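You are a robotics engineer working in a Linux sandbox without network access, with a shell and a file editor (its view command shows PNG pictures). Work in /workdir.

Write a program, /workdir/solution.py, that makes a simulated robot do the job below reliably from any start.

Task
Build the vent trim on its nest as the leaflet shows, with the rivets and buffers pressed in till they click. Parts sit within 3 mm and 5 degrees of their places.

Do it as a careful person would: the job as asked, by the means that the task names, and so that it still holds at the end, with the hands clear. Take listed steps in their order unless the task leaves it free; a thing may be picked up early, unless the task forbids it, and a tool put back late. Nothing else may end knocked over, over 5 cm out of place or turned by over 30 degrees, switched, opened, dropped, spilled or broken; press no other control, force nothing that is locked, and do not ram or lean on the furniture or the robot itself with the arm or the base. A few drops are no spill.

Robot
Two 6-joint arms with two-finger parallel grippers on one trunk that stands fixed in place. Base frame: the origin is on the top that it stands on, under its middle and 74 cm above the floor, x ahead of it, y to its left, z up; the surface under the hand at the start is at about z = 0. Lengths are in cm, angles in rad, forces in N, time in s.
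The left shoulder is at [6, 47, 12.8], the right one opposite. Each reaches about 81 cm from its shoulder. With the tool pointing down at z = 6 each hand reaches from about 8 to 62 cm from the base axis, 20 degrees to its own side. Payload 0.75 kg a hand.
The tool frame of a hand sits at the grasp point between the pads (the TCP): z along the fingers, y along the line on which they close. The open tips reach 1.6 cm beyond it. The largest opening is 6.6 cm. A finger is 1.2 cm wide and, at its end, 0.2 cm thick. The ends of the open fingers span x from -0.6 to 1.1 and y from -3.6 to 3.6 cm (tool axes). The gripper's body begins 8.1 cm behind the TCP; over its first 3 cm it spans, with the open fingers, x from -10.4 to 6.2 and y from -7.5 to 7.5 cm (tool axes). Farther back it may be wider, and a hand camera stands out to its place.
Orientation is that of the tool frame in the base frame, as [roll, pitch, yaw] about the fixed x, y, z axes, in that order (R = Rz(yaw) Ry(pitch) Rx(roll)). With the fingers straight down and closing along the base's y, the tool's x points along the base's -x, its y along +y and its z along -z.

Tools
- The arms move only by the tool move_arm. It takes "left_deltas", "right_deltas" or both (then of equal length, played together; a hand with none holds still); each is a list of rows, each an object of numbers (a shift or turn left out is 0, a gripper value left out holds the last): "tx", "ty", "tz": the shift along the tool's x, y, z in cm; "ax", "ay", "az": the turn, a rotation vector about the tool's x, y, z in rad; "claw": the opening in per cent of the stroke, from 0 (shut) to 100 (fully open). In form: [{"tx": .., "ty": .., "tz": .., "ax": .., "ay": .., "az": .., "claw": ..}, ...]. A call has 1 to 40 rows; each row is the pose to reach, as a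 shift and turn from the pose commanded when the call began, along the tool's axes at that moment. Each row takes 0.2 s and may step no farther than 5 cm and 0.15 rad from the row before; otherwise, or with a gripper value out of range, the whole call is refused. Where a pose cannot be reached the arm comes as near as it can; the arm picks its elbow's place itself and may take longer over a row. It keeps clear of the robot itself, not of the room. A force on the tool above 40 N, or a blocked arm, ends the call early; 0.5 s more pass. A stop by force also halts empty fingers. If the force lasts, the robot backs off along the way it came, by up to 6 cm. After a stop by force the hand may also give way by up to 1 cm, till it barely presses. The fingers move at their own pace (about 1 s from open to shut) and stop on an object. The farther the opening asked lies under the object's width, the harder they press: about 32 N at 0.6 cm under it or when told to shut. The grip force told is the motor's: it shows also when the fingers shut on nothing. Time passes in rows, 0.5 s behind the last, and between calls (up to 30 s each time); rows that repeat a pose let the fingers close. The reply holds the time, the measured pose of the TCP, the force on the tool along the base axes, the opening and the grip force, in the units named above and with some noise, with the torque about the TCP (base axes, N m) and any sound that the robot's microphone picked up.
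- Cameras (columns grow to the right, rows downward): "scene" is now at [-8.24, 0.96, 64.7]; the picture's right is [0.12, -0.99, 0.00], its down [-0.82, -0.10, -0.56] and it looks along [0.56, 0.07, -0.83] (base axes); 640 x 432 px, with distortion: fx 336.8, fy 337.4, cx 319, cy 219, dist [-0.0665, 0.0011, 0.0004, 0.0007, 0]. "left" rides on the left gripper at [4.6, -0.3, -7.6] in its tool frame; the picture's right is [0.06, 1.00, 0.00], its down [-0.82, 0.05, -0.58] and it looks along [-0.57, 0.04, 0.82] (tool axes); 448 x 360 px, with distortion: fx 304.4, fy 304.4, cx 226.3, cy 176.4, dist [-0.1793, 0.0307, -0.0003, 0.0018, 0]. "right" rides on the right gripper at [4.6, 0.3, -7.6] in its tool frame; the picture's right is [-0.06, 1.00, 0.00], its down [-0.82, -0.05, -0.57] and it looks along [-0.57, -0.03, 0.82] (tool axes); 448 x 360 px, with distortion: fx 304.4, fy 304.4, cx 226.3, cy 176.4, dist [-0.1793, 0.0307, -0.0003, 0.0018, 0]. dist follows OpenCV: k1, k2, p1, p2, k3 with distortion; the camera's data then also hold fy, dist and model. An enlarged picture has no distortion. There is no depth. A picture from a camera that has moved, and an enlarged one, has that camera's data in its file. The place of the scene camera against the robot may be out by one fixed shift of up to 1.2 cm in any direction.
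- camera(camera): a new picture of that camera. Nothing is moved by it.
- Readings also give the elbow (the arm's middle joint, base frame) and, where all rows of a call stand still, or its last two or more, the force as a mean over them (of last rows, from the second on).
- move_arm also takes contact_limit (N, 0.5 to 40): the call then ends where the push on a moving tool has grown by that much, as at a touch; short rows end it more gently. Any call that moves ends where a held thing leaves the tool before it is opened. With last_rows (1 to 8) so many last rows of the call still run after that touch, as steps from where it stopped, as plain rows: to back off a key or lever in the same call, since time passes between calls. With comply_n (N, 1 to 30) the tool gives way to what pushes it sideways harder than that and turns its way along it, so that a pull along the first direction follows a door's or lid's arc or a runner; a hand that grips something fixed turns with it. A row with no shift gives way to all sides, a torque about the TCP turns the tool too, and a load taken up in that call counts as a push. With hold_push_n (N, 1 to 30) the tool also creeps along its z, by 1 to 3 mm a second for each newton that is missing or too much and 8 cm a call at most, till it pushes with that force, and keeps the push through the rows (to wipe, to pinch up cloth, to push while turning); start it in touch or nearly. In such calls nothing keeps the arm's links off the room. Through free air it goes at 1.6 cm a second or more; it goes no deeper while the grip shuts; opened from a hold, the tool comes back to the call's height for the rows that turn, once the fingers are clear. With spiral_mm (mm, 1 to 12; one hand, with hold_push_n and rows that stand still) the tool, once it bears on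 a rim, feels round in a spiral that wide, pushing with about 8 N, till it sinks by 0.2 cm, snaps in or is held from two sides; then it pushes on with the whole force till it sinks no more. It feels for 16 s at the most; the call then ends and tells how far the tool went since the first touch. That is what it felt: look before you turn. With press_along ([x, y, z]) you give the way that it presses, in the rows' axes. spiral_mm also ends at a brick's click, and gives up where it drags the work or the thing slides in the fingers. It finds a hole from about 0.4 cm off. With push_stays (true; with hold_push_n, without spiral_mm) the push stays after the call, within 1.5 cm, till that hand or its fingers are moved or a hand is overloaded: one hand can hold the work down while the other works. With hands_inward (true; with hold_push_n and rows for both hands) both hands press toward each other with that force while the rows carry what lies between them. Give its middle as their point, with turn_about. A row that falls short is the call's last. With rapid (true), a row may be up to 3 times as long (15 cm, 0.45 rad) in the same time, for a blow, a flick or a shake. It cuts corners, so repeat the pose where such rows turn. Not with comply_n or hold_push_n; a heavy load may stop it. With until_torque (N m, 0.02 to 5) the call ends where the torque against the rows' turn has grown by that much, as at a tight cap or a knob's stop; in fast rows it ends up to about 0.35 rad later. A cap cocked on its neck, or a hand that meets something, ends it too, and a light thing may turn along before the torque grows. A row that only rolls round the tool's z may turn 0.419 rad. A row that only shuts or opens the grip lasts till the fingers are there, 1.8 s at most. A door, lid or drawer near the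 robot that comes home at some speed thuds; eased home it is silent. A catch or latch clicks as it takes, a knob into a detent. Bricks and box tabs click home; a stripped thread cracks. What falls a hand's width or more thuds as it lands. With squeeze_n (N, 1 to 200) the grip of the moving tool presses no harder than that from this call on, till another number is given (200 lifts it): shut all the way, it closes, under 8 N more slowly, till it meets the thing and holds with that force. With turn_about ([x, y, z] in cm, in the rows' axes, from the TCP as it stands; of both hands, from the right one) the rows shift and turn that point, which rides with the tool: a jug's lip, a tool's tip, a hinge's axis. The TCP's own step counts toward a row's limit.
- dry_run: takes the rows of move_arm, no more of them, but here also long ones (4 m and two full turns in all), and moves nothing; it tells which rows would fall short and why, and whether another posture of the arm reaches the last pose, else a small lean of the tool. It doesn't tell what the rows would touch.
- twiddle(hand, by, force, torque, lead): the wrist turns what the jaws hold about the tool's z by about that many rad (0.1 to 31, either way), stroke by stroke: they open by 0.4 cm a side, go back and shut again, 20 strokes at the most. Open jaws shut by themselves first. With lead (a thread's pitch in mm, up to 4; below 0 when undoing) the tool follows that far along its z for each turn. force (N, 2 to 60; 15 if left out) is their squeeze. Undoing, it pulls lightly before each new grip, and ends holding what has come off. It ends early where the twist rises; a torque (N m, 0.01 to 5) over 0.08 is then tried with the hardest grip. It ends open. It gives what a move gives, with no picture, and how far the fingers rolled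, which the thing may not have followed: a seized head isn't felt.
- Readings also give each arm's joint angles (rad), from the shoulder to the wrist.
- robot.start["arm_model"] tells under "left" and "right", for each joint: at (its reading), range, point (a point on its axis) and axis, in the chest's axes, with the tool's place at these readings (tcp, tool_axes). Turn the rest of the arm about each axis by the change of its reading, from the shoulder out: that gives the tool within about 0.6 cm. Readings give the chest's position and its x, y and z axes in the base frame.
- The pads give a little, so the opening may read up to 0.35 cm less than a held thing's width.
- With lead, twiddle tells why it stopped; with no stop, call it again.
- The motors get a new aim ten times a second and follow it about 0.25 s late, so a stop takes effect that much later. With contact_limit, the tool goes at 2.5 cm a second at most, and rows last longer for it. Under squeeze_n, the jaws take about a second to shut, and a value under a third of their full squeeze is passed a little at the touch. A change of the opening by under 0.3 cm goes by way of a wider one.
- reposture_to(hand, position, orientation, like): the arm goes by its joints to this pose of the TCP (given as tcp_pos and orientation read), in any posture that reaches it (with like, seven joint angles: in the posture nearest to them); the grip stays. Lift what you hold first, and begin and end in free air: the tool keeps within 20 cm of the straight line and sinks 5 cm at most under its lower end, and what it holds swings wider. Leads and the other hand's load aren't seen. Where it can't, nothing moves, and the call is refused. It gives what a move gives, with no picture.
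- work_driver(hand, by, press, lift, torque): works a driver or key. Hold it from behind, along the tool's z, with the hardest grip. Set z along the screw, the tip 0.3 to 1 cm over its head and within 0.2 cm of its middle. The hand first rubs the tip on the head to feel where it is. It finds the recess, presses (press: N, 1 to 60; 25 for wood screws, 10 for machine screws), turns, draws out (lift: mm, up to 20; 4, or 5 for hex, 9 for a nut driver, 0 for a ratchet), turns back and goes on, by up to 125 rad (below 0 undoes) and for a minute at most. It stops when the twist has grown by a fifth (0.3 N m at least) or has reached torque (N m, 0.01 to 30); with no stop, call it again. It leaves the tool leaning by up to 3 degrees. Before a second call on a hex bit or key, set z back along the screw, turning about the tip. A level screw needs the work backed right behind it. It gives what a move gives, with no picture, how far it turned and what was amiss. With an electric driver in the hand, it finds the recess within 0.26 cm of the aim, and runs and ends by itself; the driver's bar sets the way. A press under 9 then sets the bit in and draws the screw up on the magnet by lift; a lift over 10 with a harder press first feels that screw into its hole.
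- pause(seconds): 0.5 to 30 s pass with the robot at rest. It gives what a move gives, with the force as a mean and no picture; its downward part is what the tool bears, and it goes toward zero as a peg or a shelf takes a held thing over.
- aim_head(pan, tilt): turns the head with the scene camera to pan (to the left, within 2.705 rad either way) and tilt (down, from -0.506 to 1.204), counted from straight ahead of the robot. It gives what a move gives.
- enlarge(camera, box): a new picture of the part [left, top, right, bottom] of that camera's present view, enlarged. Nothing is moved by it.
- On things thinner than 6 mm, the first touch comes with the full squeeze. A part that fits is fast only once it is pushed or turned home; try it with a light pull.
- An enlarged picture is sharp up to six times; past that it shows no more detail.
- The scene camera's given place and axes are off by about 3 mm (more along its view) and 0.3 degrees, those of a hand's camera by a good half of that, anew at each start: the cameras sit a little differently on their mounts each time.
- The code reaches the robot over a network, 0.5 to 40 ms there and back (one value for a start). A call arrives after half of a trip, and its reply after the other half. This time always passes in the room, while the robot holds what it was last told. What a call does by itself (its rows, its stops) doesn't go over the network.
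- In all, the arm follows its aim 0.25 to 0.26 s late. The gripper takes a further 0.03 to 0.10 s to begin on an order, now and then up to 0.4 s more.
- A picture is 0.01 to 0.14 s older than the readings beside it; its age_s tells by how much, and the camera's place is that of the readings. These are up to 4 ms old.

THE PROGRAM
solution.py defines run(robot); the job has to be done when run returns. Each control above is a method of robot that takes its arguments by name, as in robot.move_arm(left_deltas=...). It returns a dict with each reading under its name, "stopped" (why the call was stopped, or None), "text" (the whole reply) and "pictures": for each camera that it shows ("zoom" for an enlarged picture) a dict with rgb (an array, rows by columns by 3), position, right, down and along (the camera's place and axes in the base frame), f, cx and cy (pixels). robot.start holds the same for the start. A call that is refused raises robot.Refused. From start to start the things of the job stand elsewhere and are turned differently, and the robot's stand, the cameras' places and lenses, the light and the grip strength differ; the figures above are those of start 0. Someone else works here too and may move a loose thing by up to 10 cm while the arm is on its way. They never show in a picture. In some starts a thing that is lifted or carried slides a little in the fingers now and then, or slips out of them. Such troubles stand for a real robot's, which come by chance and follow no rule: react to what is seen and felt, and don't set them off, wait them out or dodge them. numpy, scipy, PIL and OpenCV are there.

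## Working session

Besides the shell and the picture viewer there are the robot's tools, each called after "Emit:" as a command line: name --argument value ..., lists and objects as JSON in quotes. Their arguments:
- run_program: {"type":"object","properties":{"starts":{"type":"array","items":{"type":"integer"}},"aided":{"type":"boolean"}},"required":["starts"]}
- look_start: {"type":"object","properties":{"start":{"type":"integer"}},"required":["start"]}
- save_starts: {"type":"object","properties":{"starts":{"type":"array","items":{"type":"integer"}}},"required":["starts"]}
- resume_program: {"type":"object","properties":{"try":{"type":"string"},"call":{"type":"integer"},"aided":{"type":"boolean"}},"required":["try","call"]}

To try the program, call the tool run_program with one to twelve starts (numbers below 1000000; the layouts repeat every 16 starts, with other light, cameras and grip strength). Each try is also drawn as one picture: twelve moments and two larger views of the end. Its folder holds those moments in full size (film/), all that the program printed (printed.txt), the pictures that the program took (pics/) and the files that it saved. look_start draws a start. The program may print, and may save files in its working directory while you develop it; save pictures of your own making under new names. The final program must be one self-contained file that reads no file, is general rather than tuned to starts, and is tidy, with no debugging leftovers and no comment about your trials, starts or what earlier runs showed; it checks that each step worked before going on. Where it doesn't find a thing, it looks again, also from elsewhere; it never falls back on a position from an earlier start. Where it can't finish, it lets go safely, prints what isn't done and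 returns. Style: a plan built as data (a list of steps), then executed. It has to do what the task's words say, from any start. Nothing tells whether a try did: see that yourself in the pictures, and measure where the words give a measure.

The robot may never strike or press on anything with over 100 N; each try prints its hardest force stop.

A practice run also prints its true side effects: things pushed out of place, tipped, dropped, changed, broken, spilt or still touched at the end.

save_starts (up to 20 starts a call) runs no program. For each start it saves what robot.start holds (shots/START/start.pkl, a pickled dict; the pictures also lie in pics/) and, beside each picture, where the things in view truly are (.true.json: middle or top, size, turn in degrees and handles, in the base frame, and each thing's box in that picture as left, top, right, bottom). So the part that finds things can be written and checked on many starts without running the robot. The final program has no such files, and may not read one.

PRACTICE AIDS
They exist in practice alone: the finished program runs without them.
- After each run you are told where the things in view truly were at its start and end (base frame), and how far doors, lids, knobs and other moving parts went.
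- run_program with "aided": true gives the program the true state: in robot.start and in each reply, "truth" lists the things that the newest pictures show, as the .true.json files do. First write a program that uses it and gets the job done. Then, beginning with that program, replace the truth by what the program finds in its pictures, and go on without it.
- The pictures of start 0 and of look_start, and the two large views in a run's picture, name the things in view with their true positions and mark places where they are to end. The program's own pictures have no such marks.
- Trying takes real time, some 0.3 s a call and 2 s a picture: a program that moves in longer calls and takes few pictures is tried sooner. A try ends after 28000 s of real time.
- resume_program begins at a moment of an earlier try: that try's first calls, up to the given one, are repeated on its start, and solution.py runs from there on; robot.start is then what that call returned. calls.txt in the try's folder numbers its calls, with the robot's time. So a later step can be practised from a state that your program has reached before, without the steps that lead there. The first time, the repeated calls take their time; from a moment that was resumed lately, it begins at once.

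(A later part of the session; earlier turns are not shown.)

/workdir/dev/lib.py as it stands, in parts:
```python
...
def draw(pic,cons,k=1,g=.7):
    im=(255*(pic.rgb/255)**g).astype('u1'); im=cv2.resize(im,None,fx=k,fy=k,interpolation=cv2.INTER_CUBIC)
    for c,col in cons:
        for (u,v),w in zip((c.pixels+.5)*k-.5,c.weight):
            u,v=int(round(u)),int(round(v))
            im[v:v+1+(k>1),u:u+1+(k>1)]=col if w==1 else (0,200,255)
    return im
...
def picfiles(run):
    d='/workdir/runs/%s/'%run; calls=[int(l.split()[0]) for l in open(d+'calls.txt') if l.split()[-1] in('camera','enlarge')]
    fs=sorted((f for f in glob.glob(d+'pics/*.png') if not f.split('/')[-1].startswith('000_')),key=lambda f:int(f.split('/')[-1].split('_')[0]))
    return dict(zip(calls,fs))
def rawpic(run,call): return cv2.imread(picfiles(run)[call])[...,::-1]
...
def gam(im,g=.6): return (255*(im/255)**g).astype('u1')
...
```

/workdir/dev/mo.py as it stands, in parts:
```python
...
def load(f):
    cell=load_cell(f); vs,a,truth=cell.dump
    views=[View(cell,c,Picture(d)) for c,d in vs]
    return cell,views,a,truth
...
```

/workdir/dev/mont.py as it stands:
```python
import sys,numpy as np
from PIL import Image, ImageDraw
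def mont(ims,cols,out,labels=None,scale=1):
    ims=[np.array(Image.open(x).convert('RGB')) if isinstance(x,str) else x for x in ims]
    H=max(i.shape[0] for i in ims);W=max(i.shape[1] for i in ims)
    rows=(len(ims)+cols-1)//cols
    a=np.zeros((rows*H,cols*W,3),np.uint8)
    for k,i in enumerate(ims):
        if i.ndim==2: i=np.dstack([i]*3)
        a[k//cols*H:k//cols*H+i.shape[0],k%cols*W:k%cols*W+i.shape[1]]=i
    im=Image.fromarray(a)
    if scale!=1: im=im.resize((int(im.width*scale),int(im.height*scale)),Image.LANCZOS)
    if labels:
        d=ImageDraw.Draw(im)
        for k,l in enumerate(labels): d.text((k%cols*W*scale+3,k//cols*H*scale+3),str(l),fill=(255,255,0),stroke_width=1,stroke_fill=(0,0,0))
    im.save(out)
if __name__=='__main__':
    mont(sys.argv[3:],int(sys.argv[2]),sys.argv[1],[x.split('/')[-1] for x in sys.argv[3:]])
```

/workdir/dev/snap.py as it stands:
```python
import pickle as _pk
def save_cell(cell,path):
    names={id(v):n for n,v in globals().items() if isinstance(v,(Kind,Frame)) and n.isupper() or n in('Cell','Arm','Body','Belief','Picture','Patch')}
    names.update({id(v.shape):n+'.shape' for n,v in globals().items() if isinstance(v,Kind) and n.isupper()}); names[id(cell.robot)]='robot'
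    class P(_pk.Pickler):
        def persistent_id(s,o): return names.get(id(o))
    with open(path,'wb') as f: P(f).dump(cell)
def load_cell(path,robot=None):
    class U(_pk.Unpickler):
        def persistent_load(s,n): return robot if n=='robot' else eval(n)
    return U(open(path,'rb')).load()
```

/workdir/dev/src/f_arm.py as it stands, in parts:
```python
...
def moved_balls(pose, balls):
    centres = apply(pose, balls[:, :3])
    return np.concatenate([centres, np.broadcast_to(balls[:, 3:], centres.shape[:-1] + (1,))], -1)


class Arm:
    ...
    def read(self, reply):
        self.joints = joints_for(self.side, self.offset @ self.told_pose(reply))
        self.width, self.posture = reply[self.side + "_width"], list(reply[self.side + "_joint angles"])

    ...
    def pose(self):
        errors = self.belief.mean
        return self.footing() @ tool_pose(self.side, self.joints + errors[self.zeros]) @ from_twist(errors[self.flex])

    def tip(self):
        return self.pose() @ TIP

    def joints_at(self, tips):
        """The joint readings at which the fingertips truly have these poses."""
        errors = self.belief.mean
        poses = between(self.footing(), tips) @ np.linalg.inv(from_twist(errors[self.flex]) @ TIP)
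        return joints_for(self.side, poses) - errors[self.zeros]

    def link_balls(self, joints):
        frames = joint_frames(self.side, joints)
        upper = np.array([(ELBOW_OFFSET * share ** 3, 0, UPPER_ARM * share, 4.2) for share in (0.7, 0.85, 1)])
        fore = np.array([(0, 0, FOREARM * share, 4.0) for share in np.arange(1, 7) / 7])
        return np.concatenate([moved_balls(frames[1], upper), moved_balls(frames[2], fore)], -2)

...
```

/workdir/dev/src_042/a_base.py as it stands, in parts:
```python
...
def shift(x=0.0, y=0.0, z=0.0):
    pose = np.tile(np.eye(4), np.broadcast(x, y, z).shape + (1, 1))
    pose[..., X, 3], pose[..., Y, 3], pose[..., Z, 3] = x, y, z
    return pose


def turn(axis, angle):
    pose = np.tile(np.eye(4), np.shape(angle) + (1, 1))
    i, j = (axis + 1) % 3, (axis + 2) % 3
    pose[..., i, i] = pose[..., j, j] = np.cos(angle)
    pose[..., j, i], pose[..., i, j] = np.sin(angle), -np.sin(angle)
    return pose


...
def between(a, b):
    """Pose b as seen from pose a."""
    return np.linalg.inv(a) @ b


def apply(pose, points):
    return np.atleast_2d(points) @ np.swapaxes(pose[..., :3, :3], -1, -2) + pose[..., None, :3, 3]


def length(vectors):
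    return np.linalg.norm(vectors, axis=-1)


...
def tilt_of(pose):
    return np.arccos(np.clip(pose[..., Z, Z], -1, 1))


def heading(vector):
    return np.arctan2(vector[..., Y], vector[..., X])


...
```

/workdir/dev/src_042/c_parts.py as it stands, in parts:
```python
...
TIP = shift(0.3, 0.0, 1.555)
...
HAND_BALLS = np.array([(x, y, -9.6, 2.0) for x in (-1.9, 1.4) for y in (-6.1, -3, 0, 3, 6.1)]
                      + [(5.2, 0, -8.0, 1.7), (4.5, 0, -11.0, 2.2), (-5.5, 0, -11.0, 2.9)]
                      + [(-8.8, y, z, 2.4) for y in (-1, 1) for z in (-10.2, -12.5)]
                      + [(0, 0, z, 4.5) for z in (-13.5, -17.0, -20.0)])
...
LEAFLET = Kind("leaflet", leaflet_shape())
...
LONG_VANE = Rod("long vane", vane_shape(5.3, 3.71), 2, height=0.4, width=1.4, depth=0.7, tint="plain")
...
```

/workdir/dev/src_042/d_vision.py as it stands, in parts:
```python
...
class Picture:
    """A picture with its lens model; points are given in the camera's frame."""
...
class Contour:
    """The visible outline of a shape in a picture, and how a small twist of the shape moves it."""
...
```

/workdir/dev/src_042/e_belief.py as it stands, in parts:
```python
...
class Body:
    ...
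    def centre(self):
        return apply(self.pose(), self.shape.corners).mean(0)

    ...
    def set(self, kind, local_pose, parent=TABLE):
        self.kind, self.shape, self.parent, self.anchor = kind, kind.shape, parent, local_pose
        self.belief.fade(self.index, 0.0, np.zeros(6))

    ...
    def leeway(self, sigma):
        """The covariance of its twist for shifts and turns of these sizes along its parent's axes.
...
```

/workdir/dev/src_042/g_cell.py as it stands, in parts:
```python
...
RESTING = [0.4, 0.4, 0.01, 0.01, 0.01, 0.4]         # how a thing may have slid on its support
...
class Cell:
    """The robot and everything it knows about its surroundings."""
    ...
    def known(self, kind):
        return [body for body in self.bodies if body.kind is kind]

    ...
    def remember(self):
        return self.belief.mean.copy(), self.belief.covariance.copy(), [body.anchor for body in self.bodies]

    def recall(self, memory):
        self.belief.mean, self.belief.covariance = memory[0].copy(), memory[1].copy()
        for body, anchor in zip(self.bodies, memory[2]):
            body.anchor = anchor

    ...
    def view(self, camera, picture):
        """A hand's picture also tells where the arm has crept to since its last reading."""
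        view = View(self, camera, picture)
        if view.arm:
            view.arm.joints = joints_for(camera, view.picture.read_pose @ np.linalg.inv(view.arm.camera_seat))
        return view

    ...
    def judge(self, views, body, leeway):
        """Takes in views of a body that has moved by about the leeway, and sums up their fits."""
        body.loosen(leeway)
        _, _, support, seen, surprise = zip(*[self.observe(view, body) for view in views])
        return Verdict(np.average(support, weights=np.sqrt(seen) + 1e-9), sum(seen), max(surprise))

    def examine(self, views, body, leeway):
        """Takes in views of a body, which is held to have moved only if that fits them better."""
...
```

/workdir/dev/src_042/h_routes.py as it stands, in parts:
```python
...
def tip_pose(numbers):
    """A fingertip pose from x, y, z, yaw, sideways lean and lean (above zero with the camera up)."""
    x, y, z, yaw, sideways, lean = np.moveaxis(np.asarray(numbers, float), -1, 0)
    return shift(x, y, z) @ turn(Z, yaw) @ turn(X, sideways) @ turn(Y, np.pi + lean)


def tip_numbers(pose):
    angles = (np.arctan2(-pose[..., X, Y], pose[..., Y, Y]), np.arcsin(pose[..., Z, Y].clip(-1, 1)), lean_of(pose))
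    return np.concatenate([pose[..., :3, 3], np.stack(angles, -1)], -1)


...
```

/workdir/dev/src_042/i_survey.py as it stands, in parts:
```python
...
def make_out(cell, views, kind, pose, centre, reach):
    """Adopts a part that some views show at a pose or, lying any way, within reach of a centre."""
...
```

```bash
cd /workdir/dev; cat ../runs/044_start7022/pics/246_zoom.json | head -c 700; echo; grep -l leaflet ../shots/*/pics/*scene*.true.json | head -3; python3 - <<'E'
exec(open('/workdir/dev/lib.py').read())
for f in glob.glob('/workdir/shots/*/pics/*.true.json'):
    t=json.load(open(f)); t=t if isinstance(t,list) else t.get('things',t)
    l=[x for x in t if 'leaflet' in str(x)]
    if l: print(l[0]); break
cell=load_cell('/workdir/runs/045_start7022/snap/163.pkl'); arm=cell.arms['right']
L=cell.known(LEAFLET)[0]; planes=L.shape.planes[0]@np.linalg.inv(L.pose())
vane=min(cell.known(LONG_VANE),key=lambda b:length(b.centre()-[47,-37,0]))
for n in (238,240,246,253,255,260,267,269,271,274):
    f=glob.glob('/workdir/runs/044_start7022/pics/%d_*.png'%n)[0]; d=json.load(open(f[:-3]+'json')); d['rgb']=cv2.imread(f)[...,::-1]
    v=cell.view('right',Picture(d)); tip=arm.tip()
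    hb=moved_balls(tip@np.linalg.inv(TIP),HAND_BALLS); lb=arm.link_balls(arm.joints)
    g=lambda b:((b[:,:3]@planes[:,:3].T+planes[:,3]).max(1)-b[:,3])
    print(n,tip_numbers(tip),'hand gap %.2f ball %d'%(g(hb).min(),g(hb).argmin()),'links %.2f'%g(lb).min(),'in board frame',apply(np.linalg.inv(L.pose()),tip[:3,3])[0],apply(np.linalg.inv(L.pose()),hb[g(hb).argmin(),:3])[0])
E
sed -n '/^def access_costs/,/^class Planner/p' src/j_grasps.py;  sed -n '/^class Planner/,/^def plan_move/p' src/j_grasps.py; sed -n '/^class Rod/,/^NEST =/p' src/c_parts.py; sed -n '/^NEST =/,$p' src/c_parts.py
```

```text
{"position": [51.34, -36.11, 9.91], "right": [-0.974, -0.1455, -0.1737], "down": [-0.2264, 0.661, 0.7154], "along": [0.0107, 0.7362, -0.6767], "f": 329.1, "cx": 174.5, "cy": 227.7, "age_s": 0.04}
../shots/133/pics/000_scene.true.json
../shots/156/pics/000_scene.true.json
../shots/172/pics/000_scene.true.json
{'name': 'leaflet', 'centre': [62.6, 0.7, 13.3], 'size': [42.0, 19.3, 26.5], 'yaw': -92.0, 'tilt': 0, 'foot_top_z': [0.0, 26.5], 'box': [274, 14, 452, 148]}
238 [ 51.444 -31.085   3.93    1.792  -0.136  -0.161] hand gap 3.98 ball 5 links 17.76 in board frame [20.789 -3.007  3.904] [22.802  2.019 15.46 ]
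240 [ 51.361 -30.575   2.032   1.798  -0.127  -0.158] hand gap 2.98 ball 5 links 16.71 in board frame [20.275 -3.07   2.006] [22.199  2.063 13.53 ]
246 [ 51.985 -30.324   1.707   1.795  -0.163  -0.162] hand gap 2.70 ball 5 links 16.58 in board frame [20.049 -2.436  1.681] [22.115  2.287 13.355]
253 [ 51.672 -30.554   3.718   1.794  -0.128  -0.07 ] hand gap 3.85 ball 5 links 17.67 in board frame [20.268 -2.757  3.692] [21.274  2.152 15.429]
255 [ 52.933 -29.947   2.085   1.8    -0.13   -0.071] hand gap 1.94 ball 5 links 15.76 in board frame [19.711 -1.474  2.059] [20.706  3.419 13.803]
260 [ 53.116 -29.942   1.614   1.794  -0.152  -0.074] hand gap 1.82 ball 5 links 15.74 in board frame [19.713 -1.291  1.588] [20.816  3.342 13.427]
267 [ 52.674 -30.025   3.579   1.802  -0.117  -0.159] hand gap 2.48 ball 5 links 16.13 in board frame [19.779 -1.735  3.553] [21.675  3.511 15.03 ]
269 [ 53.838 -29.925   1.984   1.797  -0.13   -0.157] hand gap 0.84 ball 5 links 14.57 in board frame [19.725 -0.569  1.957] [21.661  4.519 13.499]
271 [ 53.597 -30.043   0.288   1.8    -0.13   -0.156] hand gap 0.20 ball 5 links 13.94 in board frame [19.833 -0.815  0.261] [21.741  4.279 11.805]
274 [ 53.943 -29.933   4.031   1.796  -0.144  -0.158] hand gap 1.94 ball 5 links 15.71 in board frame [19.738 -0.464  4.004] [21.709  4.467 15.608]
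def access_costs(arm, gap, width, tips, costs=0.0):
    """Adds what it costs to come down to fingertip poses. Without gap, only reach and the bench count."""
    costs = costs + np.where(apply(tips @ np.linalg.inv(TIP), HAND_BALLS[:, :3])[..., Z].min(-1) > 2.7, 0, np.inf)
    for lift in (0, HOVER):
        keep = np.isfinite(costs)
        costs[keep] += strain(arm, above(arm, tips[keep], lift)) / 2
    for lift, spare, least in ((0, SPARE, 0.06), (HOVER, 2 * SPARE, 0.6)):
        keep = np.isfinite(costs)
        if gap and keep.any():
            costs[keep] += crowding(arm, gap, above(arm, tips[keep], lift), width + spare, least)
    return costs


def grasp_costs(arms, gaps, kind, grip, poses, seating=False, usable=(True, True)):
    """The cost for each arm, each pose of a part and each grasp of a grip."""
    tips = poses[:, None] @ grip.poses
    costs = awkwardness(kind, tips, seating)
    return np.array([access_costs(arm, gap, grip.width, tips, np.where(use, costs, np.inf))
                     for arm, gap, use in zip(arms, gaps, usable)])


def release_poses(kind, seat):
    """The poses in which a part is let go at its seat; a stud then still stands proud."""
    return seat @ shift(z=PROUD * kind.round) @ kind.symmetries


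def free_spots(shape, rest, gap):
    """Places on the bench with room around them, as poses of a shape that lies there in a given way."""
    x, y, yaw = np.reshape(np.meshgrid(np.arange(8, 52, 4), np.arange(-44, 48, 4), np.arange(12) * np.pi / 6), (3, -1))
    spots = shift(x, y) @ turn(Z, yaw) @ rest
    points = apply(spots, shape.sparse_cloud)
    points[..., Z] = 3.1
    return spots[gap(np.concatenate([points, np.full(points.shape[:2] + (1,), 3.0)], -1)) > 0]


class Planner:
class Planner:
    """Weighs the ways to bring one part to a seat."""

    def __init__(self, cell, body, seat):
        self.cell, self.body, self.kind, self.seat = cell, body, body.kind, seat
        self.arms = list(cell.arms.values())
        self.gaps = [cell.clearance(arm, [body, *self.arms]) for arm in self.arms]
        self.here = squared(body.kind, body.pose()) @ body.kind.symmetries
        self.seating = self.costs(body.kind.grips[0], release_poses(body.kind, seat), seating=True).min(1)

    def costs(self, grip, poses, roughly=False, **options):
        return grasp_costs(self.arms, [None, None] if roughly else self.gaps, self.kind, grip, poses, **options)

    def either_way(self, grip, poses, roughly, usable):
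        """The costs for a part at these poses or, if it looks the same then, turned half round."""
        half_turn = self.kind.symmetries[len(self.kind.symmetries) // 2]
        return np.minimum(*[self.costs(grip, ways, roughly, usable=usable) for ways in (poses, poses @ half_turn)])

    def move(self, grip, taking, putting, spot=None):
        """The cheapest move; after a failure, chance has a say, so that the same is not tried again."""
        luck = self.cell.random.random(taking.shape)
        costs = taking + putting[:, None] + self.cell.doubt(self.body.centre()) * (2 + luck)
        i, j, k = np.unravel_index(costs.argmin(), costs.shape)
        grasp = between(self.body.pose(), self.here[j] @ grip.poses[k])
        return Move(costs.min(), self.body, self.arms[i], grasp, grip.width, spot)

    def direct(self):
        grip = self.kind.grips[0]
        return self.move(grip, self.costs(grip, self.here), self.seating)

    def staged(self, grip, extra):
        """Moves to free spots from where the part can be seated; they cost that much extra."""
        taking, spots = self.costs(grip, self.here), free_spots(self.kind.shape, self.kind.rests[0], self.gaps[0])
        laid = between(self.kind.rests[0], grip.laid)
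        for roughly, keep in ((True, 80), (False, 5)):
            if len(spots):
                putting = self.either_way(grip, spots @ laid, roughly, np.isfinite(taking).any(1))
                again = self.either_way(self.kind.grips[0], spots, roughly, np.isfinite(self.seating))
                detour = length(spots[:, :2, 3] - self.seat[:2, 3]) + length(spots[:, :2, 3] - self.here[0, :2, 3])
                putting += ((1.5 * again + self.seating[:, None]).min((0, 2)) + detour / 200 + extra)[:, None]
                totals = (putting + taking.min(1)[:, None]).min((0, 2))
                best = np.argsort(totals)[:min(keep, np.isfinite(totals).sum())]
                spots, putting = spots[best], putting[:, best]
        return [self.move(grip, taking, putting[:, i], spot @ laid) for i, spot in enumerate(spots)]


def plan_move(cell, bodies, seat):
class Rod(Kind):
    """A vane or the bar. From its side or back it is laid down on an edge, so that it rolls a quarter turn."""

    def __init__(self, name, shape, count, height, width, depth, tint):
        top = shape.high[Z]
        super().__init__(name, shape, count, 2, [(0, 0, height, np.pi / 2)], width, depth, tint)
        self.rests, self.unusual = self.tipped(0, 90, -90, 180), self.tipped(90, 180)
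        self.swatch = np.linspace((0, -2, top), (0, 2, top), 20)
        for roll, across, tall in ((90, top, width), (180, width, top)):
            rolled = shift(z=top / 2) @ turn(Y, -np.radians(roll)) @ shift(z=0.5 - height - tall / 2)
            self.grips.append(Grip(across, rolled @ self.grips[0].poses, shift(z=ALOFT) @ self.tipped(roll - 52)[0]))


class Stud(Kind):
    """A rivet or buffer. It is held round its head or, just to move it, askew or by its stem, its ends or its brim."""
    round = True

    def __init__(self, name, shape, count, rests, leans, head, tint):
        low, high = shape.low[Z], shape.high[Z]
        super().__init__(name, shape, count, 24, depth=-low - PROUD, tint=tint)
        self.rests, self.usual = self.tipped(*rests), self.tipped(*rests, *leans)
        self.unusual = self.tipped(*{0, 45, 130} - {*rests, *leans})
        self.swatch = shape.cloud[shape.cloud[:, Z] > 0]
        fan = turn(Y, np.radians(np.arange(0, 360, 4))) @ shift(z=0.25)
        endwise, level = turn(Y, np.pi / 2) @ turn(Z, [-np.pi / 2, np.pi / 2]), self.tipped(90)[0]
        skewed = [np.r_[turn(X, skew) @ fan[::2], turn(X, -skew) @ fan[::2]] for skew in (0.3, 0.6)]
        self.grips = [Grip(2 * shape.high[X], shift(z=head) @ fan, level),
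                      *[Grip(2 * shape.high[X] + 0.1, shift(z=head) @ poses, self.rests[0]) for poses in skewed],
                      Grip(0.56, shift(z=-0.85) @ fan[fan[:, Z, Z] > -0.1], level),
                      Grip(high - low, shift(x=0.25, z=(low + high) / 2) @ endwise, level),
                      Grip(high, shift(x=-0.28, z=high / 2) @ endwise, level)]


NEST = Kind("nest", nest_shape())
NEST = Kind("nest", nest_shape())
LEAFLET = Kind("leaflet", leaflet_shape())
HOLDER = Kind("rivet holder", holder_shape())
CARRIER = Kind("carrier", carrier_shape(), holds=[(0, 3.85, 0.25, 0), (0, -6.45, 0.25, 0)], width=2.3, depth=1.8)
RIM = Kind("rim", rim_shape(), holds=[(0, -5.1, 0.25, 0)], width=1.55, depth=0.65)
BAR = Rod("closing bar", bar_shape(), 1, height=0.25, width=1.55, depth=0.65, tint="plain")
LONG_VANE = Rod("long vane", vane_shape(5.3, 3.71), 2, height=0.4, width=1.4, depth=0.7, tint="plain")
SHORT_VANE = Rod("short vane", vane_shape(4.8, 3.01), 2, height=0.4, width=1.4, depth=0.7, tint="red")
RIVET = Stud("rivet", rivet_shape(), 6, rests=(77.4, 180), leans=(45,), head=0.28, tint="plain")
BUFFER = Stud("buffer", buffer_shape(), 2, rests=(90, 0, 180), leans=(), head=0.5, tint="yellow")
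FIXTURES, FRAMES = (NEST, LEAFLET, HOLDER), (CARRIER, RIM)
RODS, STUDS = (BAR, LONG_VANE, SHORT_VANE), (BUFFER, RIVET)
```

```bash
cd /workdir/dev; sed -n '/^def seek/,/^def calibrate_fingers/p' src/i_survey.py; grep -n "^RESTING\|^ASKEW\|^STILL\|^SEEN\|WELL_SEEN =\|FOUND =\|SEEN," src/*.py | head; python3 - <<'E'
exec(open('/workdir/dev/lib.py').read())
cell=load_cell('/workdir/runs/045_start7022/snap/163.pkl'); arm=cell.arms['right']
vane=min(cell.known(LONG_VANE),key=lambda b:length(b.centre()-[47,-37,0])); cell.bodies.remove(vane)
ims=[];L=[]
for n,cam,w in ((202,'scene',6.6),(207,'right',2.8),(238,'right',2.8),(240,'right',2.1),(246,'right',2.1),(253,'right',2.8),(255,'right',2.1),(267,'right',2.8)):
    f=glob.glob('/workdir/runs/044_start7022/pics/%d_*.png'%n)[0]; d=json.load(open(f[:-3]+'json')); d['rgb']=cv2.imread(f)[...,::-1]
    v=cell.view(cam,Picture(d)); arm.width=w; before=cell.remember(); R=[]
    if n==207: ims.append(gam(v.picture.rgb)); L.append('207'); print(arm.tip()[:3,3]); continue
    for dx in np.arange(-1.5,1.6,.5):
      for dy in (-.7,0,.7):
        c=arm.tip()[:3,3] if cam=='right' else [51,-31]
        cell.recall(before); cell.spare.set(LONG_VANE,shift(c[0]+dx,c[1]+dy)@turn(Z,.23)); s=cell.judge([v],cell.spare,RESTING); R.append((s.support,cell.spare.pose()))
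    cell.recall(before); s,P=max(R,key=lambda r:r[0])
    print(n,'%.2f'%s,P[:3,3],'yaw %.1f'%np.degrees(heading(P[:3,0])),'tip in vane frame',apply(np.linalg.inv(P),arm.tip()[:3,3])[0])
    ims.append(draw(v.picture,[(Contour(v.picture,LONG_VANE.shape,between(v.pose(),P)),(0,255,0))])); L.append(str(n))
mont(ims,4,'/tmp/a.png',L,.7)
E
```

```text
def seek(cell, kind):
    """The loose parts of a kind, which are searched for if one was just lost or none can be trusted."""
    wanted, leads = 1, [body.pose() for body in cell.loose(kind)]
    if kind in cell.last_seen:
        wanted, leads = len(trusted(cell, cell.loose(kind))) + 1, [cell.last_seen.pop(kind)]
    for search in searches(cell, kind, leads):
        if len(trusted(cell, cell.loose(kind))) >= wanted:
            break
        with suppress(Trouble):
            search()
    if not cell.loose(kind):
        raise Trouble(f"no {kind.name} is to be found")
    return cell.loose(kind)


def calibrate_fingers(cell, view):
src/g_cell.py:4:STILL = [0.0] * 6
src/g_cell.py:5:RESTING = [0.4, 0.4, 0.01, 0.01, 0.01, 0.4]         # how a thing may have slid on its support
src/g_cell.py:6:ASKEW = [0.3, 0.3, 0.3, 0.5, 0.5, 0.5]              # how it may have slipped or tipped
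src/g_cell.py:8:SEEN, WELL_SEEN = 0.5, 0.75                         # shares of an outline that the picture bears out
src/i_survey.py:3:FOUND = 0.57                                        # the support asked of a thing that is seen anew
202 0.86 [ 50.946 -30.243   0.   ] yaw 13.3 tip in vane frame [-27.294 -10.716  24.136]
[  4.607 -16.655   3.831]
238 0.78 [ 50.906 -30.211   0.   ] yaw 13.2 tip in vane frame [ 0.325 -0.973  3.929]
240 0.80 [ 50.927 -30.169   0.   ] yaw 13.2 tip in vane frame [ 0.33  -0.494  2.032]
246 0.83 [ 51.437 -30.054   0.   ] yaw 13.3 tip in vane frame [ 0.472 -0.389  1.707]
253 0.72 [ 52.408 -29.79    0.001] yaw 12.9 tip in vane frame [-0.887 -0.58   3.718]
255 0.80 [ 52.32  -29.736   0.   ] yaw 12.9 tip in vane frame [ 0.55  -0.342  2.085]
267 0.74 [ 53.663 -29.429  -0.   ] yaw 12.8 tip in vane frame [-1.096 -0.361  3.579]
```

View /tmp/a.png

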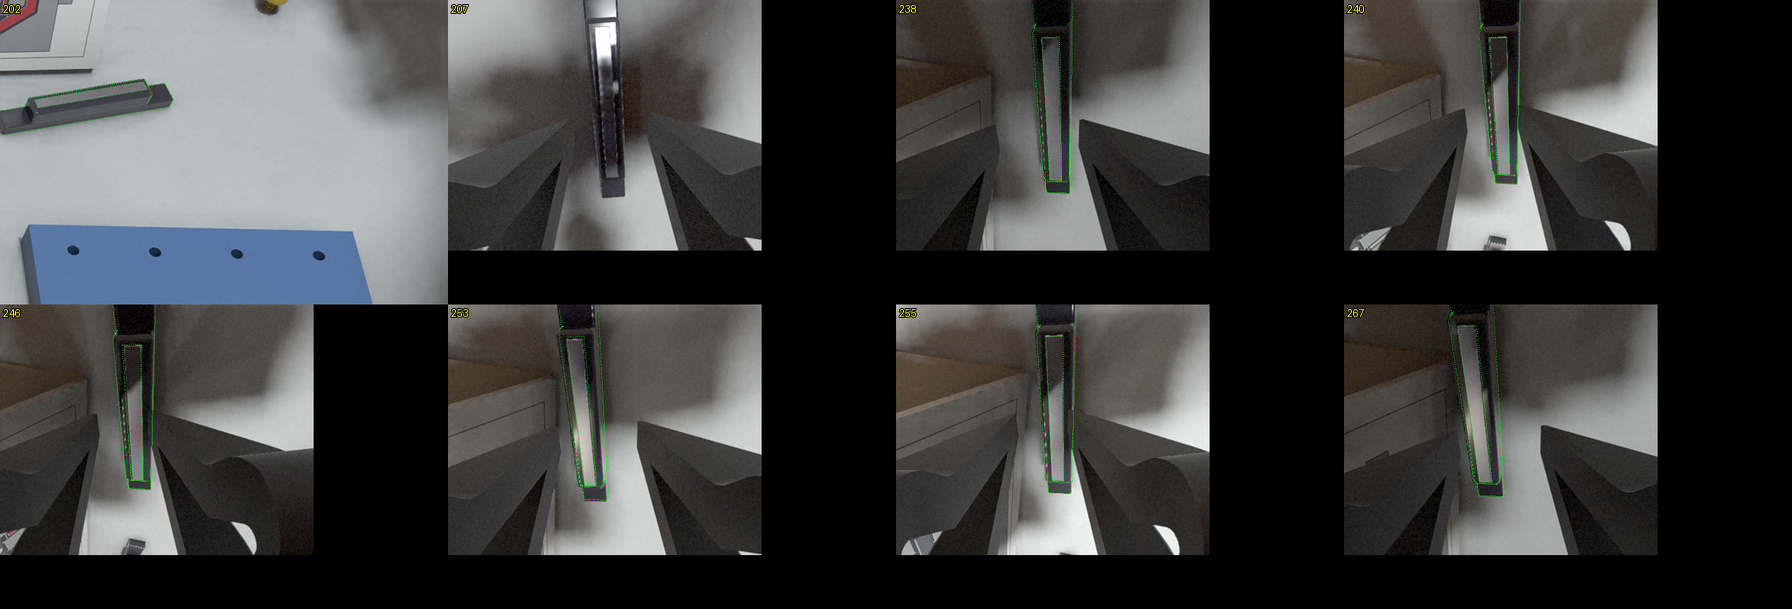

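```bash
cd /workdir/dev; sed -n '1,/^def adopt/p' src/i_survey.py; sed -n '/^def find_leaflet/,/^def seek/p' src/i_survey.py | tail -n +11
```

```text
# ------------------------------------------------------------------ finding things

FOUND = 0.57                                        # the support asked of a thing that is seen anew
MOST_WIDE_SEARCHES = 100
LEAST_PATCH = 1.2                                   # the length of stray edges that is worth a look

Patch = namedtuple("Patch", "points weight")


def trusted(cell, bodies):
    return [body for body in bodies if cell.doubt(body.centre()) < 2]


def missing(cell, kinds):
    return [kind for kind in kinds if len(trusted(cell, cell.known(kind))) < kind.count]


def coloured(view, kind, pose):
    """Whether a part shows its tint, as far as can be seen. Studs are also about as bright as the bench."""
    points = view.visible(apply(pose, kind.swatch))
    if len(points) < 5 or not kind.round and unit(between(pose, view.pose())[:3, 3])[Z] < 0.4:
        return True
    pixels = view.pixels(points)
    around = pixels.mean(0) + np.ptp(pixels, axis=0).max() * unit(pixels - pixels.mean(0))
    own, backdrop = sample(view.picture.smooth, np.array([pixels, around]))
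    red, green, blue = np.median(own, 0)
    tint = "plain" if blue > 0.5 * red else "yellow" if green > 0.5 * red else "red"
    return tint == kind.tint and (not kind.round or np.percentile(own[:, 0], 80) > 0.7 * np.median(backdrop[:, 0]))


def plausible(cell, views, kind, pose):
    """Whether a thing can lie so: inside no other, and either at rest on the bench or touching another."""
    points = apply(pose, kind.shape.cloud)
    others = [(body.shape, apply(np.linalg.inv(body.pose()), points)) for body in cell.bodies]
    near = [(shape, local) for shape, local in others if length(local - local.clip(shape.low, shape.high)).min() < 1]
    if points[:, Z].min() < -0.6 or any(shape.inside(local).mean() > 0.15 for shape, local in near):
        return False
    at_rest = any(length(pose[Z, 2:] - rest[Z, 2:]) < 0.3 for rest in kind.rests + (len(views) > 1) * kind.unusual)
    return ((at_rest or any(cKDTree(shape.cloud).count_neighbors(cKDTree(local), 0.5) for shape, local in near))
            and (not kind.tint or any(coloured(view, kind, pose) for view in views)))


def adopt(cell, views, guesses, least=FOUND):

def stray_edges(view, level):
    """Rows of (x, y, z, length) for the edges on a level that no known thing explains."""
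    strength, camera = length(view.picture.edge_map), view.pose()
    rows, columns = np.nonzero((strength > 0.3) & view.bare(level))
    points = view.picture.on_level(camera, np.c_[columns, rows], level + 0.6)
    distance = length(points - camera[:3, 3])
    return np.c_[points, strength[rows, columns] * distance / view.picture.focal[0]][distance < 2.3 * camera[Z, 3]]


def clusters(marks):
    """Groups weighted points that lie close together, the strongest group first."""
    if not len(marks):
        return []
    cells = tuple(((marks[:, :2] - marks[:, :2].min(0)) / 0.25).astype(int).T)
    grid = np.zeros(np.max(cells, 1) + 1, bool)
    grid[cells] = True
    labels = ndimage.label(ndimage.binary_dilation(grid), np.ones((3, 3)))[0][cells]
    groups = [marks[labels == label] for label in np.flatnonzero(np.bincount(labels, marks[:, 3]) > LEAST_PATCH)]
    return sorted((Patch(group[:, :3], group[:, 3].sum()) for group in groups), key=lambda patch: -patch.weight)


def guesses_in(view, kinds, centre, reach, mask=True, fallen=False):
    """The likeliest kinds and poses of a part within reach of a centre."""
    guesses = []
    for kind in kinds:
        found = [option for rest in kind.usual + fallen * kind.unusual
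                 for option in sweep(view.picture, view.pose(), kind, rest, centre, reach, 2, mask)]
        best = sorted(found, key=lambda option: -option[0])[:4 + 2 * fallen]
        guesses += [(kind, pose) for score, pose in best if score > max(0.25 - 0.1 * fallen, 0.7 * best[0][0])]
    return guesses


def landed(cell, view, kind, pose):
    """Slides a guess along the line of sight until it lies on the bench or on a known thing."""
    points, ray = apply(pose, kind.shape.cloud), view.pose()[:3, 3] - pose[:3, 3]
    steps = np.outer(np.arange(4, -0.1, -0.2) - points[:, Z].min(), ray / ray[Z])
    sunk = sum(body.shape.inside(apply(np.linalg.inv(body.pose()), points[::3] + steps[:, None] - 0.2 * UP)).any(1)
               for body in cell.bodies if not body.kind.round)
    return kind, shift(*steps[np.r_[sunk[:-1] > 0, True].argmax()]) @ pose


def triangulated(cell, views, kind, pose):
    """Gives a guess from the first view the height and tilt at which it suits the others too."""
    body, before = cell.spare, cell.remember()
    for leeway in (FALLEN, ASKEW):
        body.set(kind, pose)
        body.loosen(leeway)
        for view in views:
            cell.fit(view, body)[1]()
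        pose = body.pose()
        cell.recall(before)
    return kind, pose


def identify(cell, camera, kinds, patch, level, fallen):
    """Looks closely at a patch and adopts the parts that lie in it."""
    view = cell.look(camera, patch.points, 2.0)
    pixels = view.pixels(patch.points).clip(0, view.picture.size - 1).astype(int)
    for _ in range(6):
        bare = view.bare(level)
        left = patch.points[bare[pixels[:, 1], pixels[:, 0]], :2]
        if len(left) * patch.weight < LEAST_PATCH * len(patch.points) / 2:
            return
        centre, extent = np.r_[(left.min(0) + left.max(0)) / 2, level], np.ptp(left, axis=0)
        fitting = [kind for kind in kinds if length(kind.shape.high - kind.shape.low) < 2 * length(extent) + 1]
        guesses = guesses_in(view, fitting, centre, extent / 2 + 0.8, bare, fallen and kinds is RODS)
        if not adopt(cell, [view], guesses, SEEN if kinds is STUDS else FOUND):
            return


def make_out(cell, views, kind, pose, centre, reach):
    """Adopts a part that some views show at a pose or, lying any way, within reach of a centre."""
    def candidates(view, fallen):
        found = guesses_in(view, [kind], centre, reach, view.usable, fallen)
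        moved = [landed(cell, view, *guess) for guess in found]
        return found + [new for new, old in zip(moved, found) if abs(new[1][Z, 3] - old[1][Z, 3]) > 0.5]

    for view in views:
        view.mask_known_outlines()
    guesses = [(kind, pose)] + [guess for view in views for guess in candidates(view, False)]
    if not adopt(cell, views, guesses, 0.7):
        for order in (views, views[::-1])[:len(views)]:
            guesses += [triangulated(cell, order, *guess) for guess in [(kind, pose), *candidates(order[0], True)]]
        adopt(cell, views, guesses)


def inspect(cell, kind, pose, reach):
    """Looks from two sides for a part near a pose, and tells anew how it lies."""
    level = NEST.shape.height(between(cell.known(NEST)[0].pose(), pose)[:3, 3])
    radius, centre = length(kind.shape.corners).max(), np.r_[pose[:2, 3], level]
    arm = face(cell, centre + 0.8 * UP, 12 + 1.3 * (reach + radius))
    for body in cell.loose(kind):
        if length(between(pose, body.pose())[:3, 3]) < 1:
            cell.bodies.remove(body)
    ring = np.c_[disc(*centre[:2], reach + radius - 1), np.full(32, level + 0.8)]
    views = [cell.look(camera, ring) for camera in (arm.side, "scene") if len(cell.outlook(camera).visible(ring))]
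    make_out(cell, views, kind, pose, centre, reach)


def scan(cell, camera, kinds, level=0.0, fallen=False):
    """Searches all that a camera sees for missing parts. Studs and fallen parts then get a second view."""
    tiles, old = 3 if camera == "scene" else 2, list(cell.bodies)
    views = [cell.enlarge(camera, (np.array(tile) + 0.5) / tiles * cell.lenses[camera].size, 1.04 / tiles)
             for tile in product(range(tiles), repeat=2)]
    for patch in clusters(np.concatenate([stray_edges(view, level) for view in views]))[:30]:
        if missing(cell, kinds):
            cell.patches.append(patch)
            identify(cell, camera, kinds, patch, level, fallen)
    for body in sorted(cell.bodies, key=lambda body: heading(body.centre() - SHOULDER["right"])):
        if (fallen or body.kind.round) and body in cell.bodies and body not in old:
            with suppress(Trouble):
                inspect(cell, body.kind, body.pose(), 2.0)
            if all(length(other.centre() - body.centre()) > 3 for other in cell.known(body.kind)):
                cell.failures += [body.centre()] * 2


def overview(cell, kind):
    """Searches with the scene camera, once the arms are out of its way and what is gone is forgotten."""
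    cell.patches = []
    park_both(cell)
    for body in [body for kind in (HOLDER, *FRAMES, *RODS, *STUDS) for body in cell.loose(kind)]:
        if (cell.track(body, ["scene"], RESTING) or 1) < 0.4:
            cell.bodies.remove(body)
    for level in (0.0, NEST_TOP):
        if missing(cell, [kind]):
            for large in missing(cell, (HOLDER, *FRAMES)):
                find_large(cell, large, level)
            for kinds in (RODS, STUDS):
                if missing(cell, kinds):
                    scan(cell, "scene", kinds, level, fallen=True)


def comb(cell, kind, point):
    """Searches around a point with a hand's camera."""
    if kind in FRAMES:
        return inspect(cell, kind, shift(*point), 9.0)
    scan(cell, face(cell, point, 28).side, STUDS if kind.round else RODS, fallen=True)


def suspects(cell, kind):
    """Poses at the clearest patches that are about the size of a kind of part and still unexplained."""
    size, known = length(kind.shape.high - kind.shape.low), np.array([body.centre() for body in cell.bodies])
    places = [patch.points.mean(0) for patch in sorted(cell.patches, key=lambda patch: -patch.weight)
              if 0.5 * size < length(np.ptp(patch.points, axis=0)) < size + 3]
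    return [shift(*place) for place in places if length(known - place).min() > 2][:5]


def searches(cell, kind, leads):
    """Ever wider searches for a kind of part, beginning at some poses where one may be."""
    for reach, pose in product((4.0, 9.0), leads):
        yield partial(inspect, cell, kind, pose, reach)
    yield partial(overview, cell, kind)
    nest = cell.known(NEST)[0].pose()
    origin = (leads + [nest])[0][:3, 3]
    bench = sorted(np.array(list(product(range(10, 71, 15), range(-60, 61, 20), [0.5]))),
                   key=lambda point: length(point - origin))
    work = sorted(nest @ shift(*mirrored((10, 4), (10, -4), (3.5, 4), (3.5, -4)).T, 2.5),
                  key=lambda pose: length(pose[:3, 3] - origin))
    for search in ([partial(inspect, cell, kind, pose, 4.5) for pose in suspects(cell, kind) + work]
                   + [partial(comb, cell, kind, point) for point in bench]):
        if not cell.loose(kind) and cell.wide_searches < MOST_WIDE_SEARCHES:
            cell.wide_searches += 1
            yield search


def seek(cell, kind):
```

```bash
cd /workdir/dev; cat mo.py; cat > r1.py <<'E'
exec(open('/workdir/dev/lib.py').read())
cell=load_cell('/workdir/runs/045_start7022/snap/163.pkl'); arm=cell.arms['right']
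vane=min(cell.known(LONG_VANE),key=lambda b:length(b.centre()-[47,-37,0])); cell.bodies.remove(vane)
l=cell.arms['left']; l.joints=l.joints_at(tip_pose([27,47,24,-1.5,0,-.25]))
def V(n,cam,w):
    f=glob.glob('/workdir/runs/044_start7022/pics/%d_*.png'%n)[0]; d=json.load(open(f[:-3]+'json')); d['rgb']=cv2.imread(f)[...,::-1]
    arm.width=w; return cell.view(cam,Picture(d))
views=[V(201,'right',6.6),V(202,'scene',6.6)]
_j=Cell.judge
def judge(s,views,body,leeway):
    P=body.pose(); r=_j(s,views,body,leeway)
    if r.support>.45: print('  ',P[:3,3],'%.0f'%np.degrees(tilt_of(P)),'A' if leeway[3]>.1 else 'R','-> %.2f %.0f'%r[:2],body.pose()[:3,3],'%.0f'%np.degrees(tilt_of(body.pose())))
    return r
Cell.judge=judge
t=time.time(); make_out(cell,views,LONG_VANE,vane.pose(),np.r_[vane.pose()[:2,3],0],4.0); b=cell.bodies[-1]; print(b.kind.name,b.pose()[:3,3],np.degrees(tilt_of(b.pose())),time.time()-t)
ims=[draw(v.picture,[(Contour(v.picture,b.shape,between(v.pose(),b.pose())),(0,255,0))]) for v in views]
for n,w in ((238,2.8),(240,2.1),(246,2.1)):
    v=V(n,'right',w); print(n,cell.examine([v],b,RESTING),b.pose()[:3,3],np.degrees(tilt_of(b.pose())))
    ims.append(draw(v.picture,[(Contour(v.picture,b.shape,between(v.pose(),b.pose())),(0,255,0))]))
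mont(ims,3,'/tmp/a.png',list('abcde'),.8)
E
python3 r1.py; ls ../runs/*/mo/*.pkl | wc -l; nproc
```

```text
from lib import *
def load(f):
    cell=load_cell(f); vs,a,truth=cell.dump
    views=[View(cell,c,Picture(d)) for c,d in vs]
    return cell,views,a,truth
def offset(cell,truth):
    E=[]
    for b in cell.bodies:
        ts=[t for t in truth if t['name'].endswith(b.kind.name)]
        if ts: E.append(min((b.centre()-t['centre'] for t in ts),key=length))
    E=[e for e in E if length(e)<1.6]
    return np.median(E,0) if E else np.zeros(3)
def targets(cell,kind,truth):
    off=offset(cell,truth)
    return [(np.array(t['centre'])+off,t['tilt']) for t in truth if t['name'].endswith(kind.name) and all(length(b.centre()-off-t['centre'])>.8 for b in cell.known(kind))]
def bench(files):
    for f in files:
        cell,views,a,truth=load(f); kind,pose,centre,reach=a[:4]
        T=sorted(targets(cell,kind,truth),key=lambda t:length(t[0][:2]-centre[:2])); n=len(cell.bodies); t=time.time()
        make_out(cell,views,*a); t=time.time()-t
        s='%s %-11s r%d '%(f.split('start')[1].replace('/mo','')[:-4].ljust(8),kind.name,reach)
        if T: s+='true d %.1f z %.1f tilt %3d '%(np.abs(T[0][0][:2]-centre[:2]).max(),T[0][0][2],T[0][1])
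        if len(cell.bodies)>n:
            b=cell.bodies[-1]; e=min([(length(b.centre()-c),abs(np.degrees(tilt_of(b.pose()))-ti)) for c,ti in T],default=(99,99))
            s+='%s e %.2f dtilt %.0f'%('ok' if e[0]<.5 and e[1]<15 else 'WRONG',*e)
        else: s+='MISS' if T and np.abs(T[0][0][:2]-centre[:2]).max()<reach else 'none'
        print(s,'%.0fs'%t,flush=True)
if __name__=='__main__':
    fs=sorted(glob.glob('/workdir/runs/02[2-9]_*/mo/*.pkl'),key=lambda f:(f.split('/')[3],int(f.split('/')[-1][:-4])))
    fs=[f for f in fs if int(f.split('/')[-1][:-4])>140]
    i,n=int(sys.argv[1]),int(sys.argv[2]); bench(fs[i::n])
   [ 50.267 -30.273   0.621] 82 R -> 0.58 56 [ 50.177 -29.882   0.617] 82
   [ 50.267 -30.273   0.621] 82 A -> 0.60 55 [ 50.182 -29.868   0.582] 83
   [ 51.092 -30.832   1.174] 173 R -> 0.60 59 [ 51.093 -30.836   1.174] 173
   [ 51.092 -30.832   1.174] 173 A -> 0.62 66 [ 51.093 -30.814   1.161] 173
   [ 52.171 -31.855   0.546] 100 R -> 0.47 70 [ 52.171 -31.855   0.546] 100
   [ 52.171 -31.855   0.546] 100 A -> 0.48 68 [ 52.171 -31.855   0.546] 100
   [ 51.947 -31.573   0.36 ] 162 R -> 0.57 60 [ 51.954 -31.574   0.36 ] 162
   [ 50.775 -32.754   0.643] 78 A -> 0.46 60 [ 50.775 -32.754   0.643] 78
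   [ 50.267 -30.273   0.621] 82 R -> 0.58 56 [ 50.177 -29.882   0.617] 82
long vane [ 50.177 -29.882   0.617] 82.45811022598855 10.302504062652588
   [ 50.177 -29.882   0.617] 82 R -> 0.50 23 [ 50.228 -30.127   0.617] 82
   [ 50.177 -29.882   0.617] 82 R -> 0.50 23 [ 50.227 -30.128   0.617] 82
238 0.502990475766626 [ 50.228 -30.127   0.617] 82.45442480438412
   [ 50.228 -30.127   0.617] 82 R -> 0.50 20 [ 50.228 -30.127   0.617] 82
   [ 50.228 -30.127   0.617] 82 R -> 0.57 21 [ 50.098 -29.668   0.618] 82
   [ 50.228 -30.127   0.617] 82 R -> 0.57 21 [ 50.097 -29.667   0.622] 82
240 0.5654689396939523 [ 50.098 -29.668   0.618] 82.4509978010532
   [ 50.098 -29.668   0.618] 82 R -> 0.54 21 [ 50.593 -29.577   0.62 ] 82
   [ 50.098 -29.668   0.618] 82 R -> 0.54 21 [ 50.594 -29.579   0.623] 82
246 0.5391715556894168 [ 50.593 -29.577   0.62 ] 82.45068758721095
684
2
```

View /tmp/a.png

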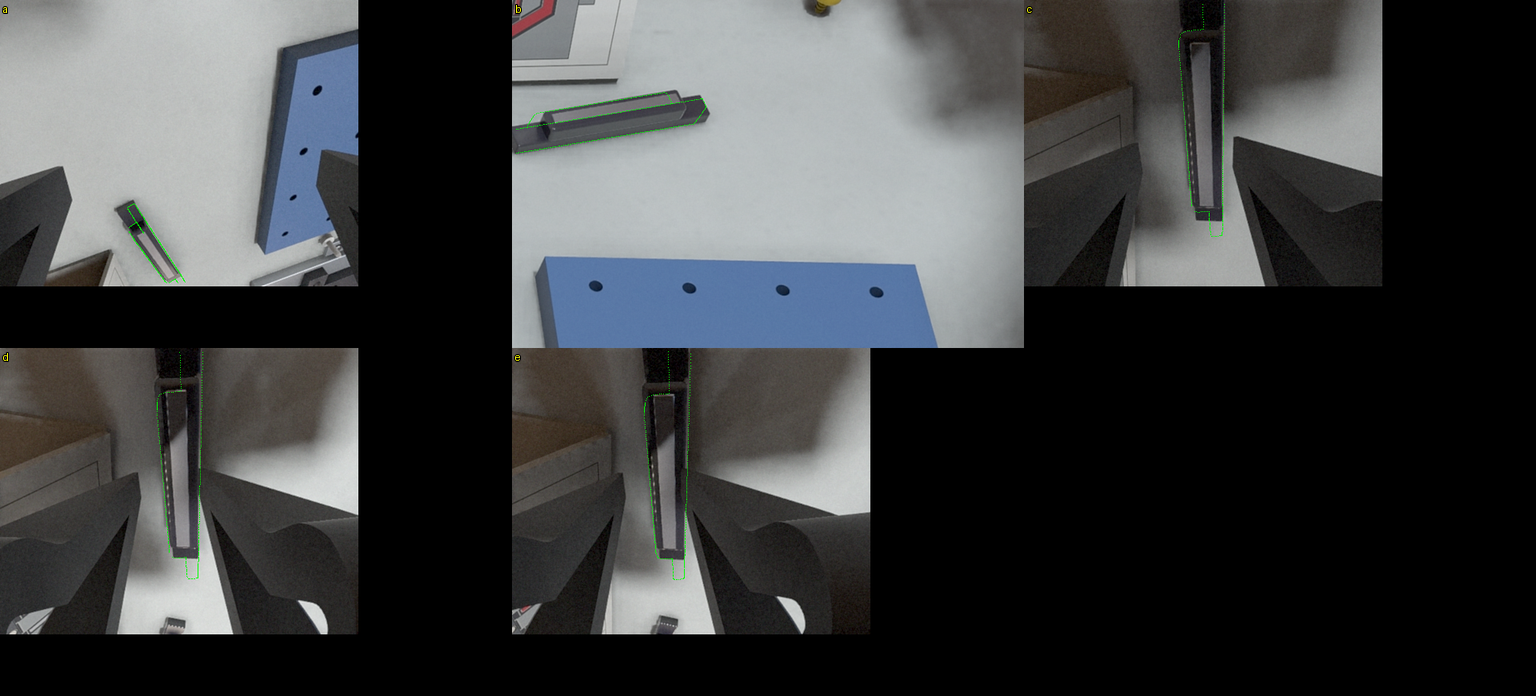

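```bash
cd /workdir; awk '$2>170 && $2<330' runs/043_start6005/calls.txt | awk '{printf "%s:%s:%s  ", $1,$2,substr($4,1,3)} END{print ""}'; cd dev; python3 - <<'E'
exec(open('/workdir/dev/lib.py').read())
P=picfiles('043_start6005'); ks=[k for k in P if 118<k<200]; print([(k,P[k].split('/')[-1][:-4]) for k in ks])
ks=[k for k in ks if 'left' in P[k]][:16]
mont([gam(rawpic('043_start6005',k)) for k in ks],4,'/tmp/a.png',[str(k) for k in ks],.7)
E
```

```text
100:171.5:rep  101:174.1:mov  102:174.1:enl  103:174.1:enl  104:176.9:rep  105:178.7:mov  106:178.8:enl  107:178.8:enl  108:181.7:rep  109:184.5:mov  110:184.5:enl  111:184.5:enl  112:197.8:rep  113:201.4:mov  114:201.4:enl  115:201.4:enl  116:205.0:rep  117:208.3:mov  118:208.3:enl  119:208.4:enl  120:213.7:rep  121:215.5:mov  122:215.5:enl  123:215.5:enl  124:218.8:rep  125:220.5:mov  126:220.5:enl  127:220.5:enl  128:224.7:rep  129:228.3:mov  130:229.0:rep  131:230.1:mov  132:236.4:mov  133:236.4:cam  134:239.0:mov  135:239.7:rep  136:242.9:mov  137:242.9:enl  138:242.9:enl  139:249.0:rep  140:257.1:mov  141:257.1:enl  142:257.2:enl  143:261.6:rep  144:262.7:mov  145:266.9:mov  146:266.9:cam  147:269.1:mov  148:269.1:cam  149:271.4:mov  150:272.9:mov  151:274.4:mov  152:274.5:cam  153:276.1:mov  154:278.2:mov  155:278.3:cam  156:279.4:rep  157:283.2:mov  158:283.2:cam  159:283.4:cam  160:283.6:enl  161:283.8:enl  162:285.7:mov  163:288.8:rep  164:293.6:mov  165:293.6:cam  166:296.3:mov  167:297.2:mov  168:299.3:mov  169:299.3:cam  170:299.4:enl  171:299.4:enl  172:300.8:rep  173:302.7:mov  174:302.8:cam  175:304.8:mov  176:304.8:cam  177:306.6:mov  178:308.1:mov  179:309.6:mov  180:311.1:mov  181:311.1:cam  182:312.6:mov  183:314.7:mov  184:314.7:cam  185:315.6:rep  186:320.4:mov  187:320.4:cam  188:320.6:cam  189:320.7:enl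  190:320.8:enl  191:323.1:mov  192:323.1:cam  193:323.2:cam  194:323.3:enl  195:323.4:enl  
[(119, '143_zoom'), (122, '146_zoom'), (123, '147_zoom'), (126, '151_zoom'), (127, '152_zoom'), (133, '159_left'), (137, '163_zoom'), (138, '164_zoom'), (141, '168_zoom'), (142, '169_zoom'), (146, '174_left'), (148, '176_left'), (152, '180_left'), (155, '184_left'), (158, '187_left'), (159, '188_left'), (160, '189_zoom'), (161, '190_zoom'), (165, '195_left'), (169, '199_left'), (170, '200_zoom'), (171, '201_zoom'), (174, '204_left'), (176, '206_left'), (181, '212_left'), (184, '215_left'), (187, '218_left'), (188, '219_left'), (189, '220_zoom'), (190, '221_zoom'), (192, '223_left'), (193, '224_left'), (194, '225_zoom'), (195, '226_zoom'), (197, '229_left'), (198, '230_left'), (199, '231_zoom')]
```

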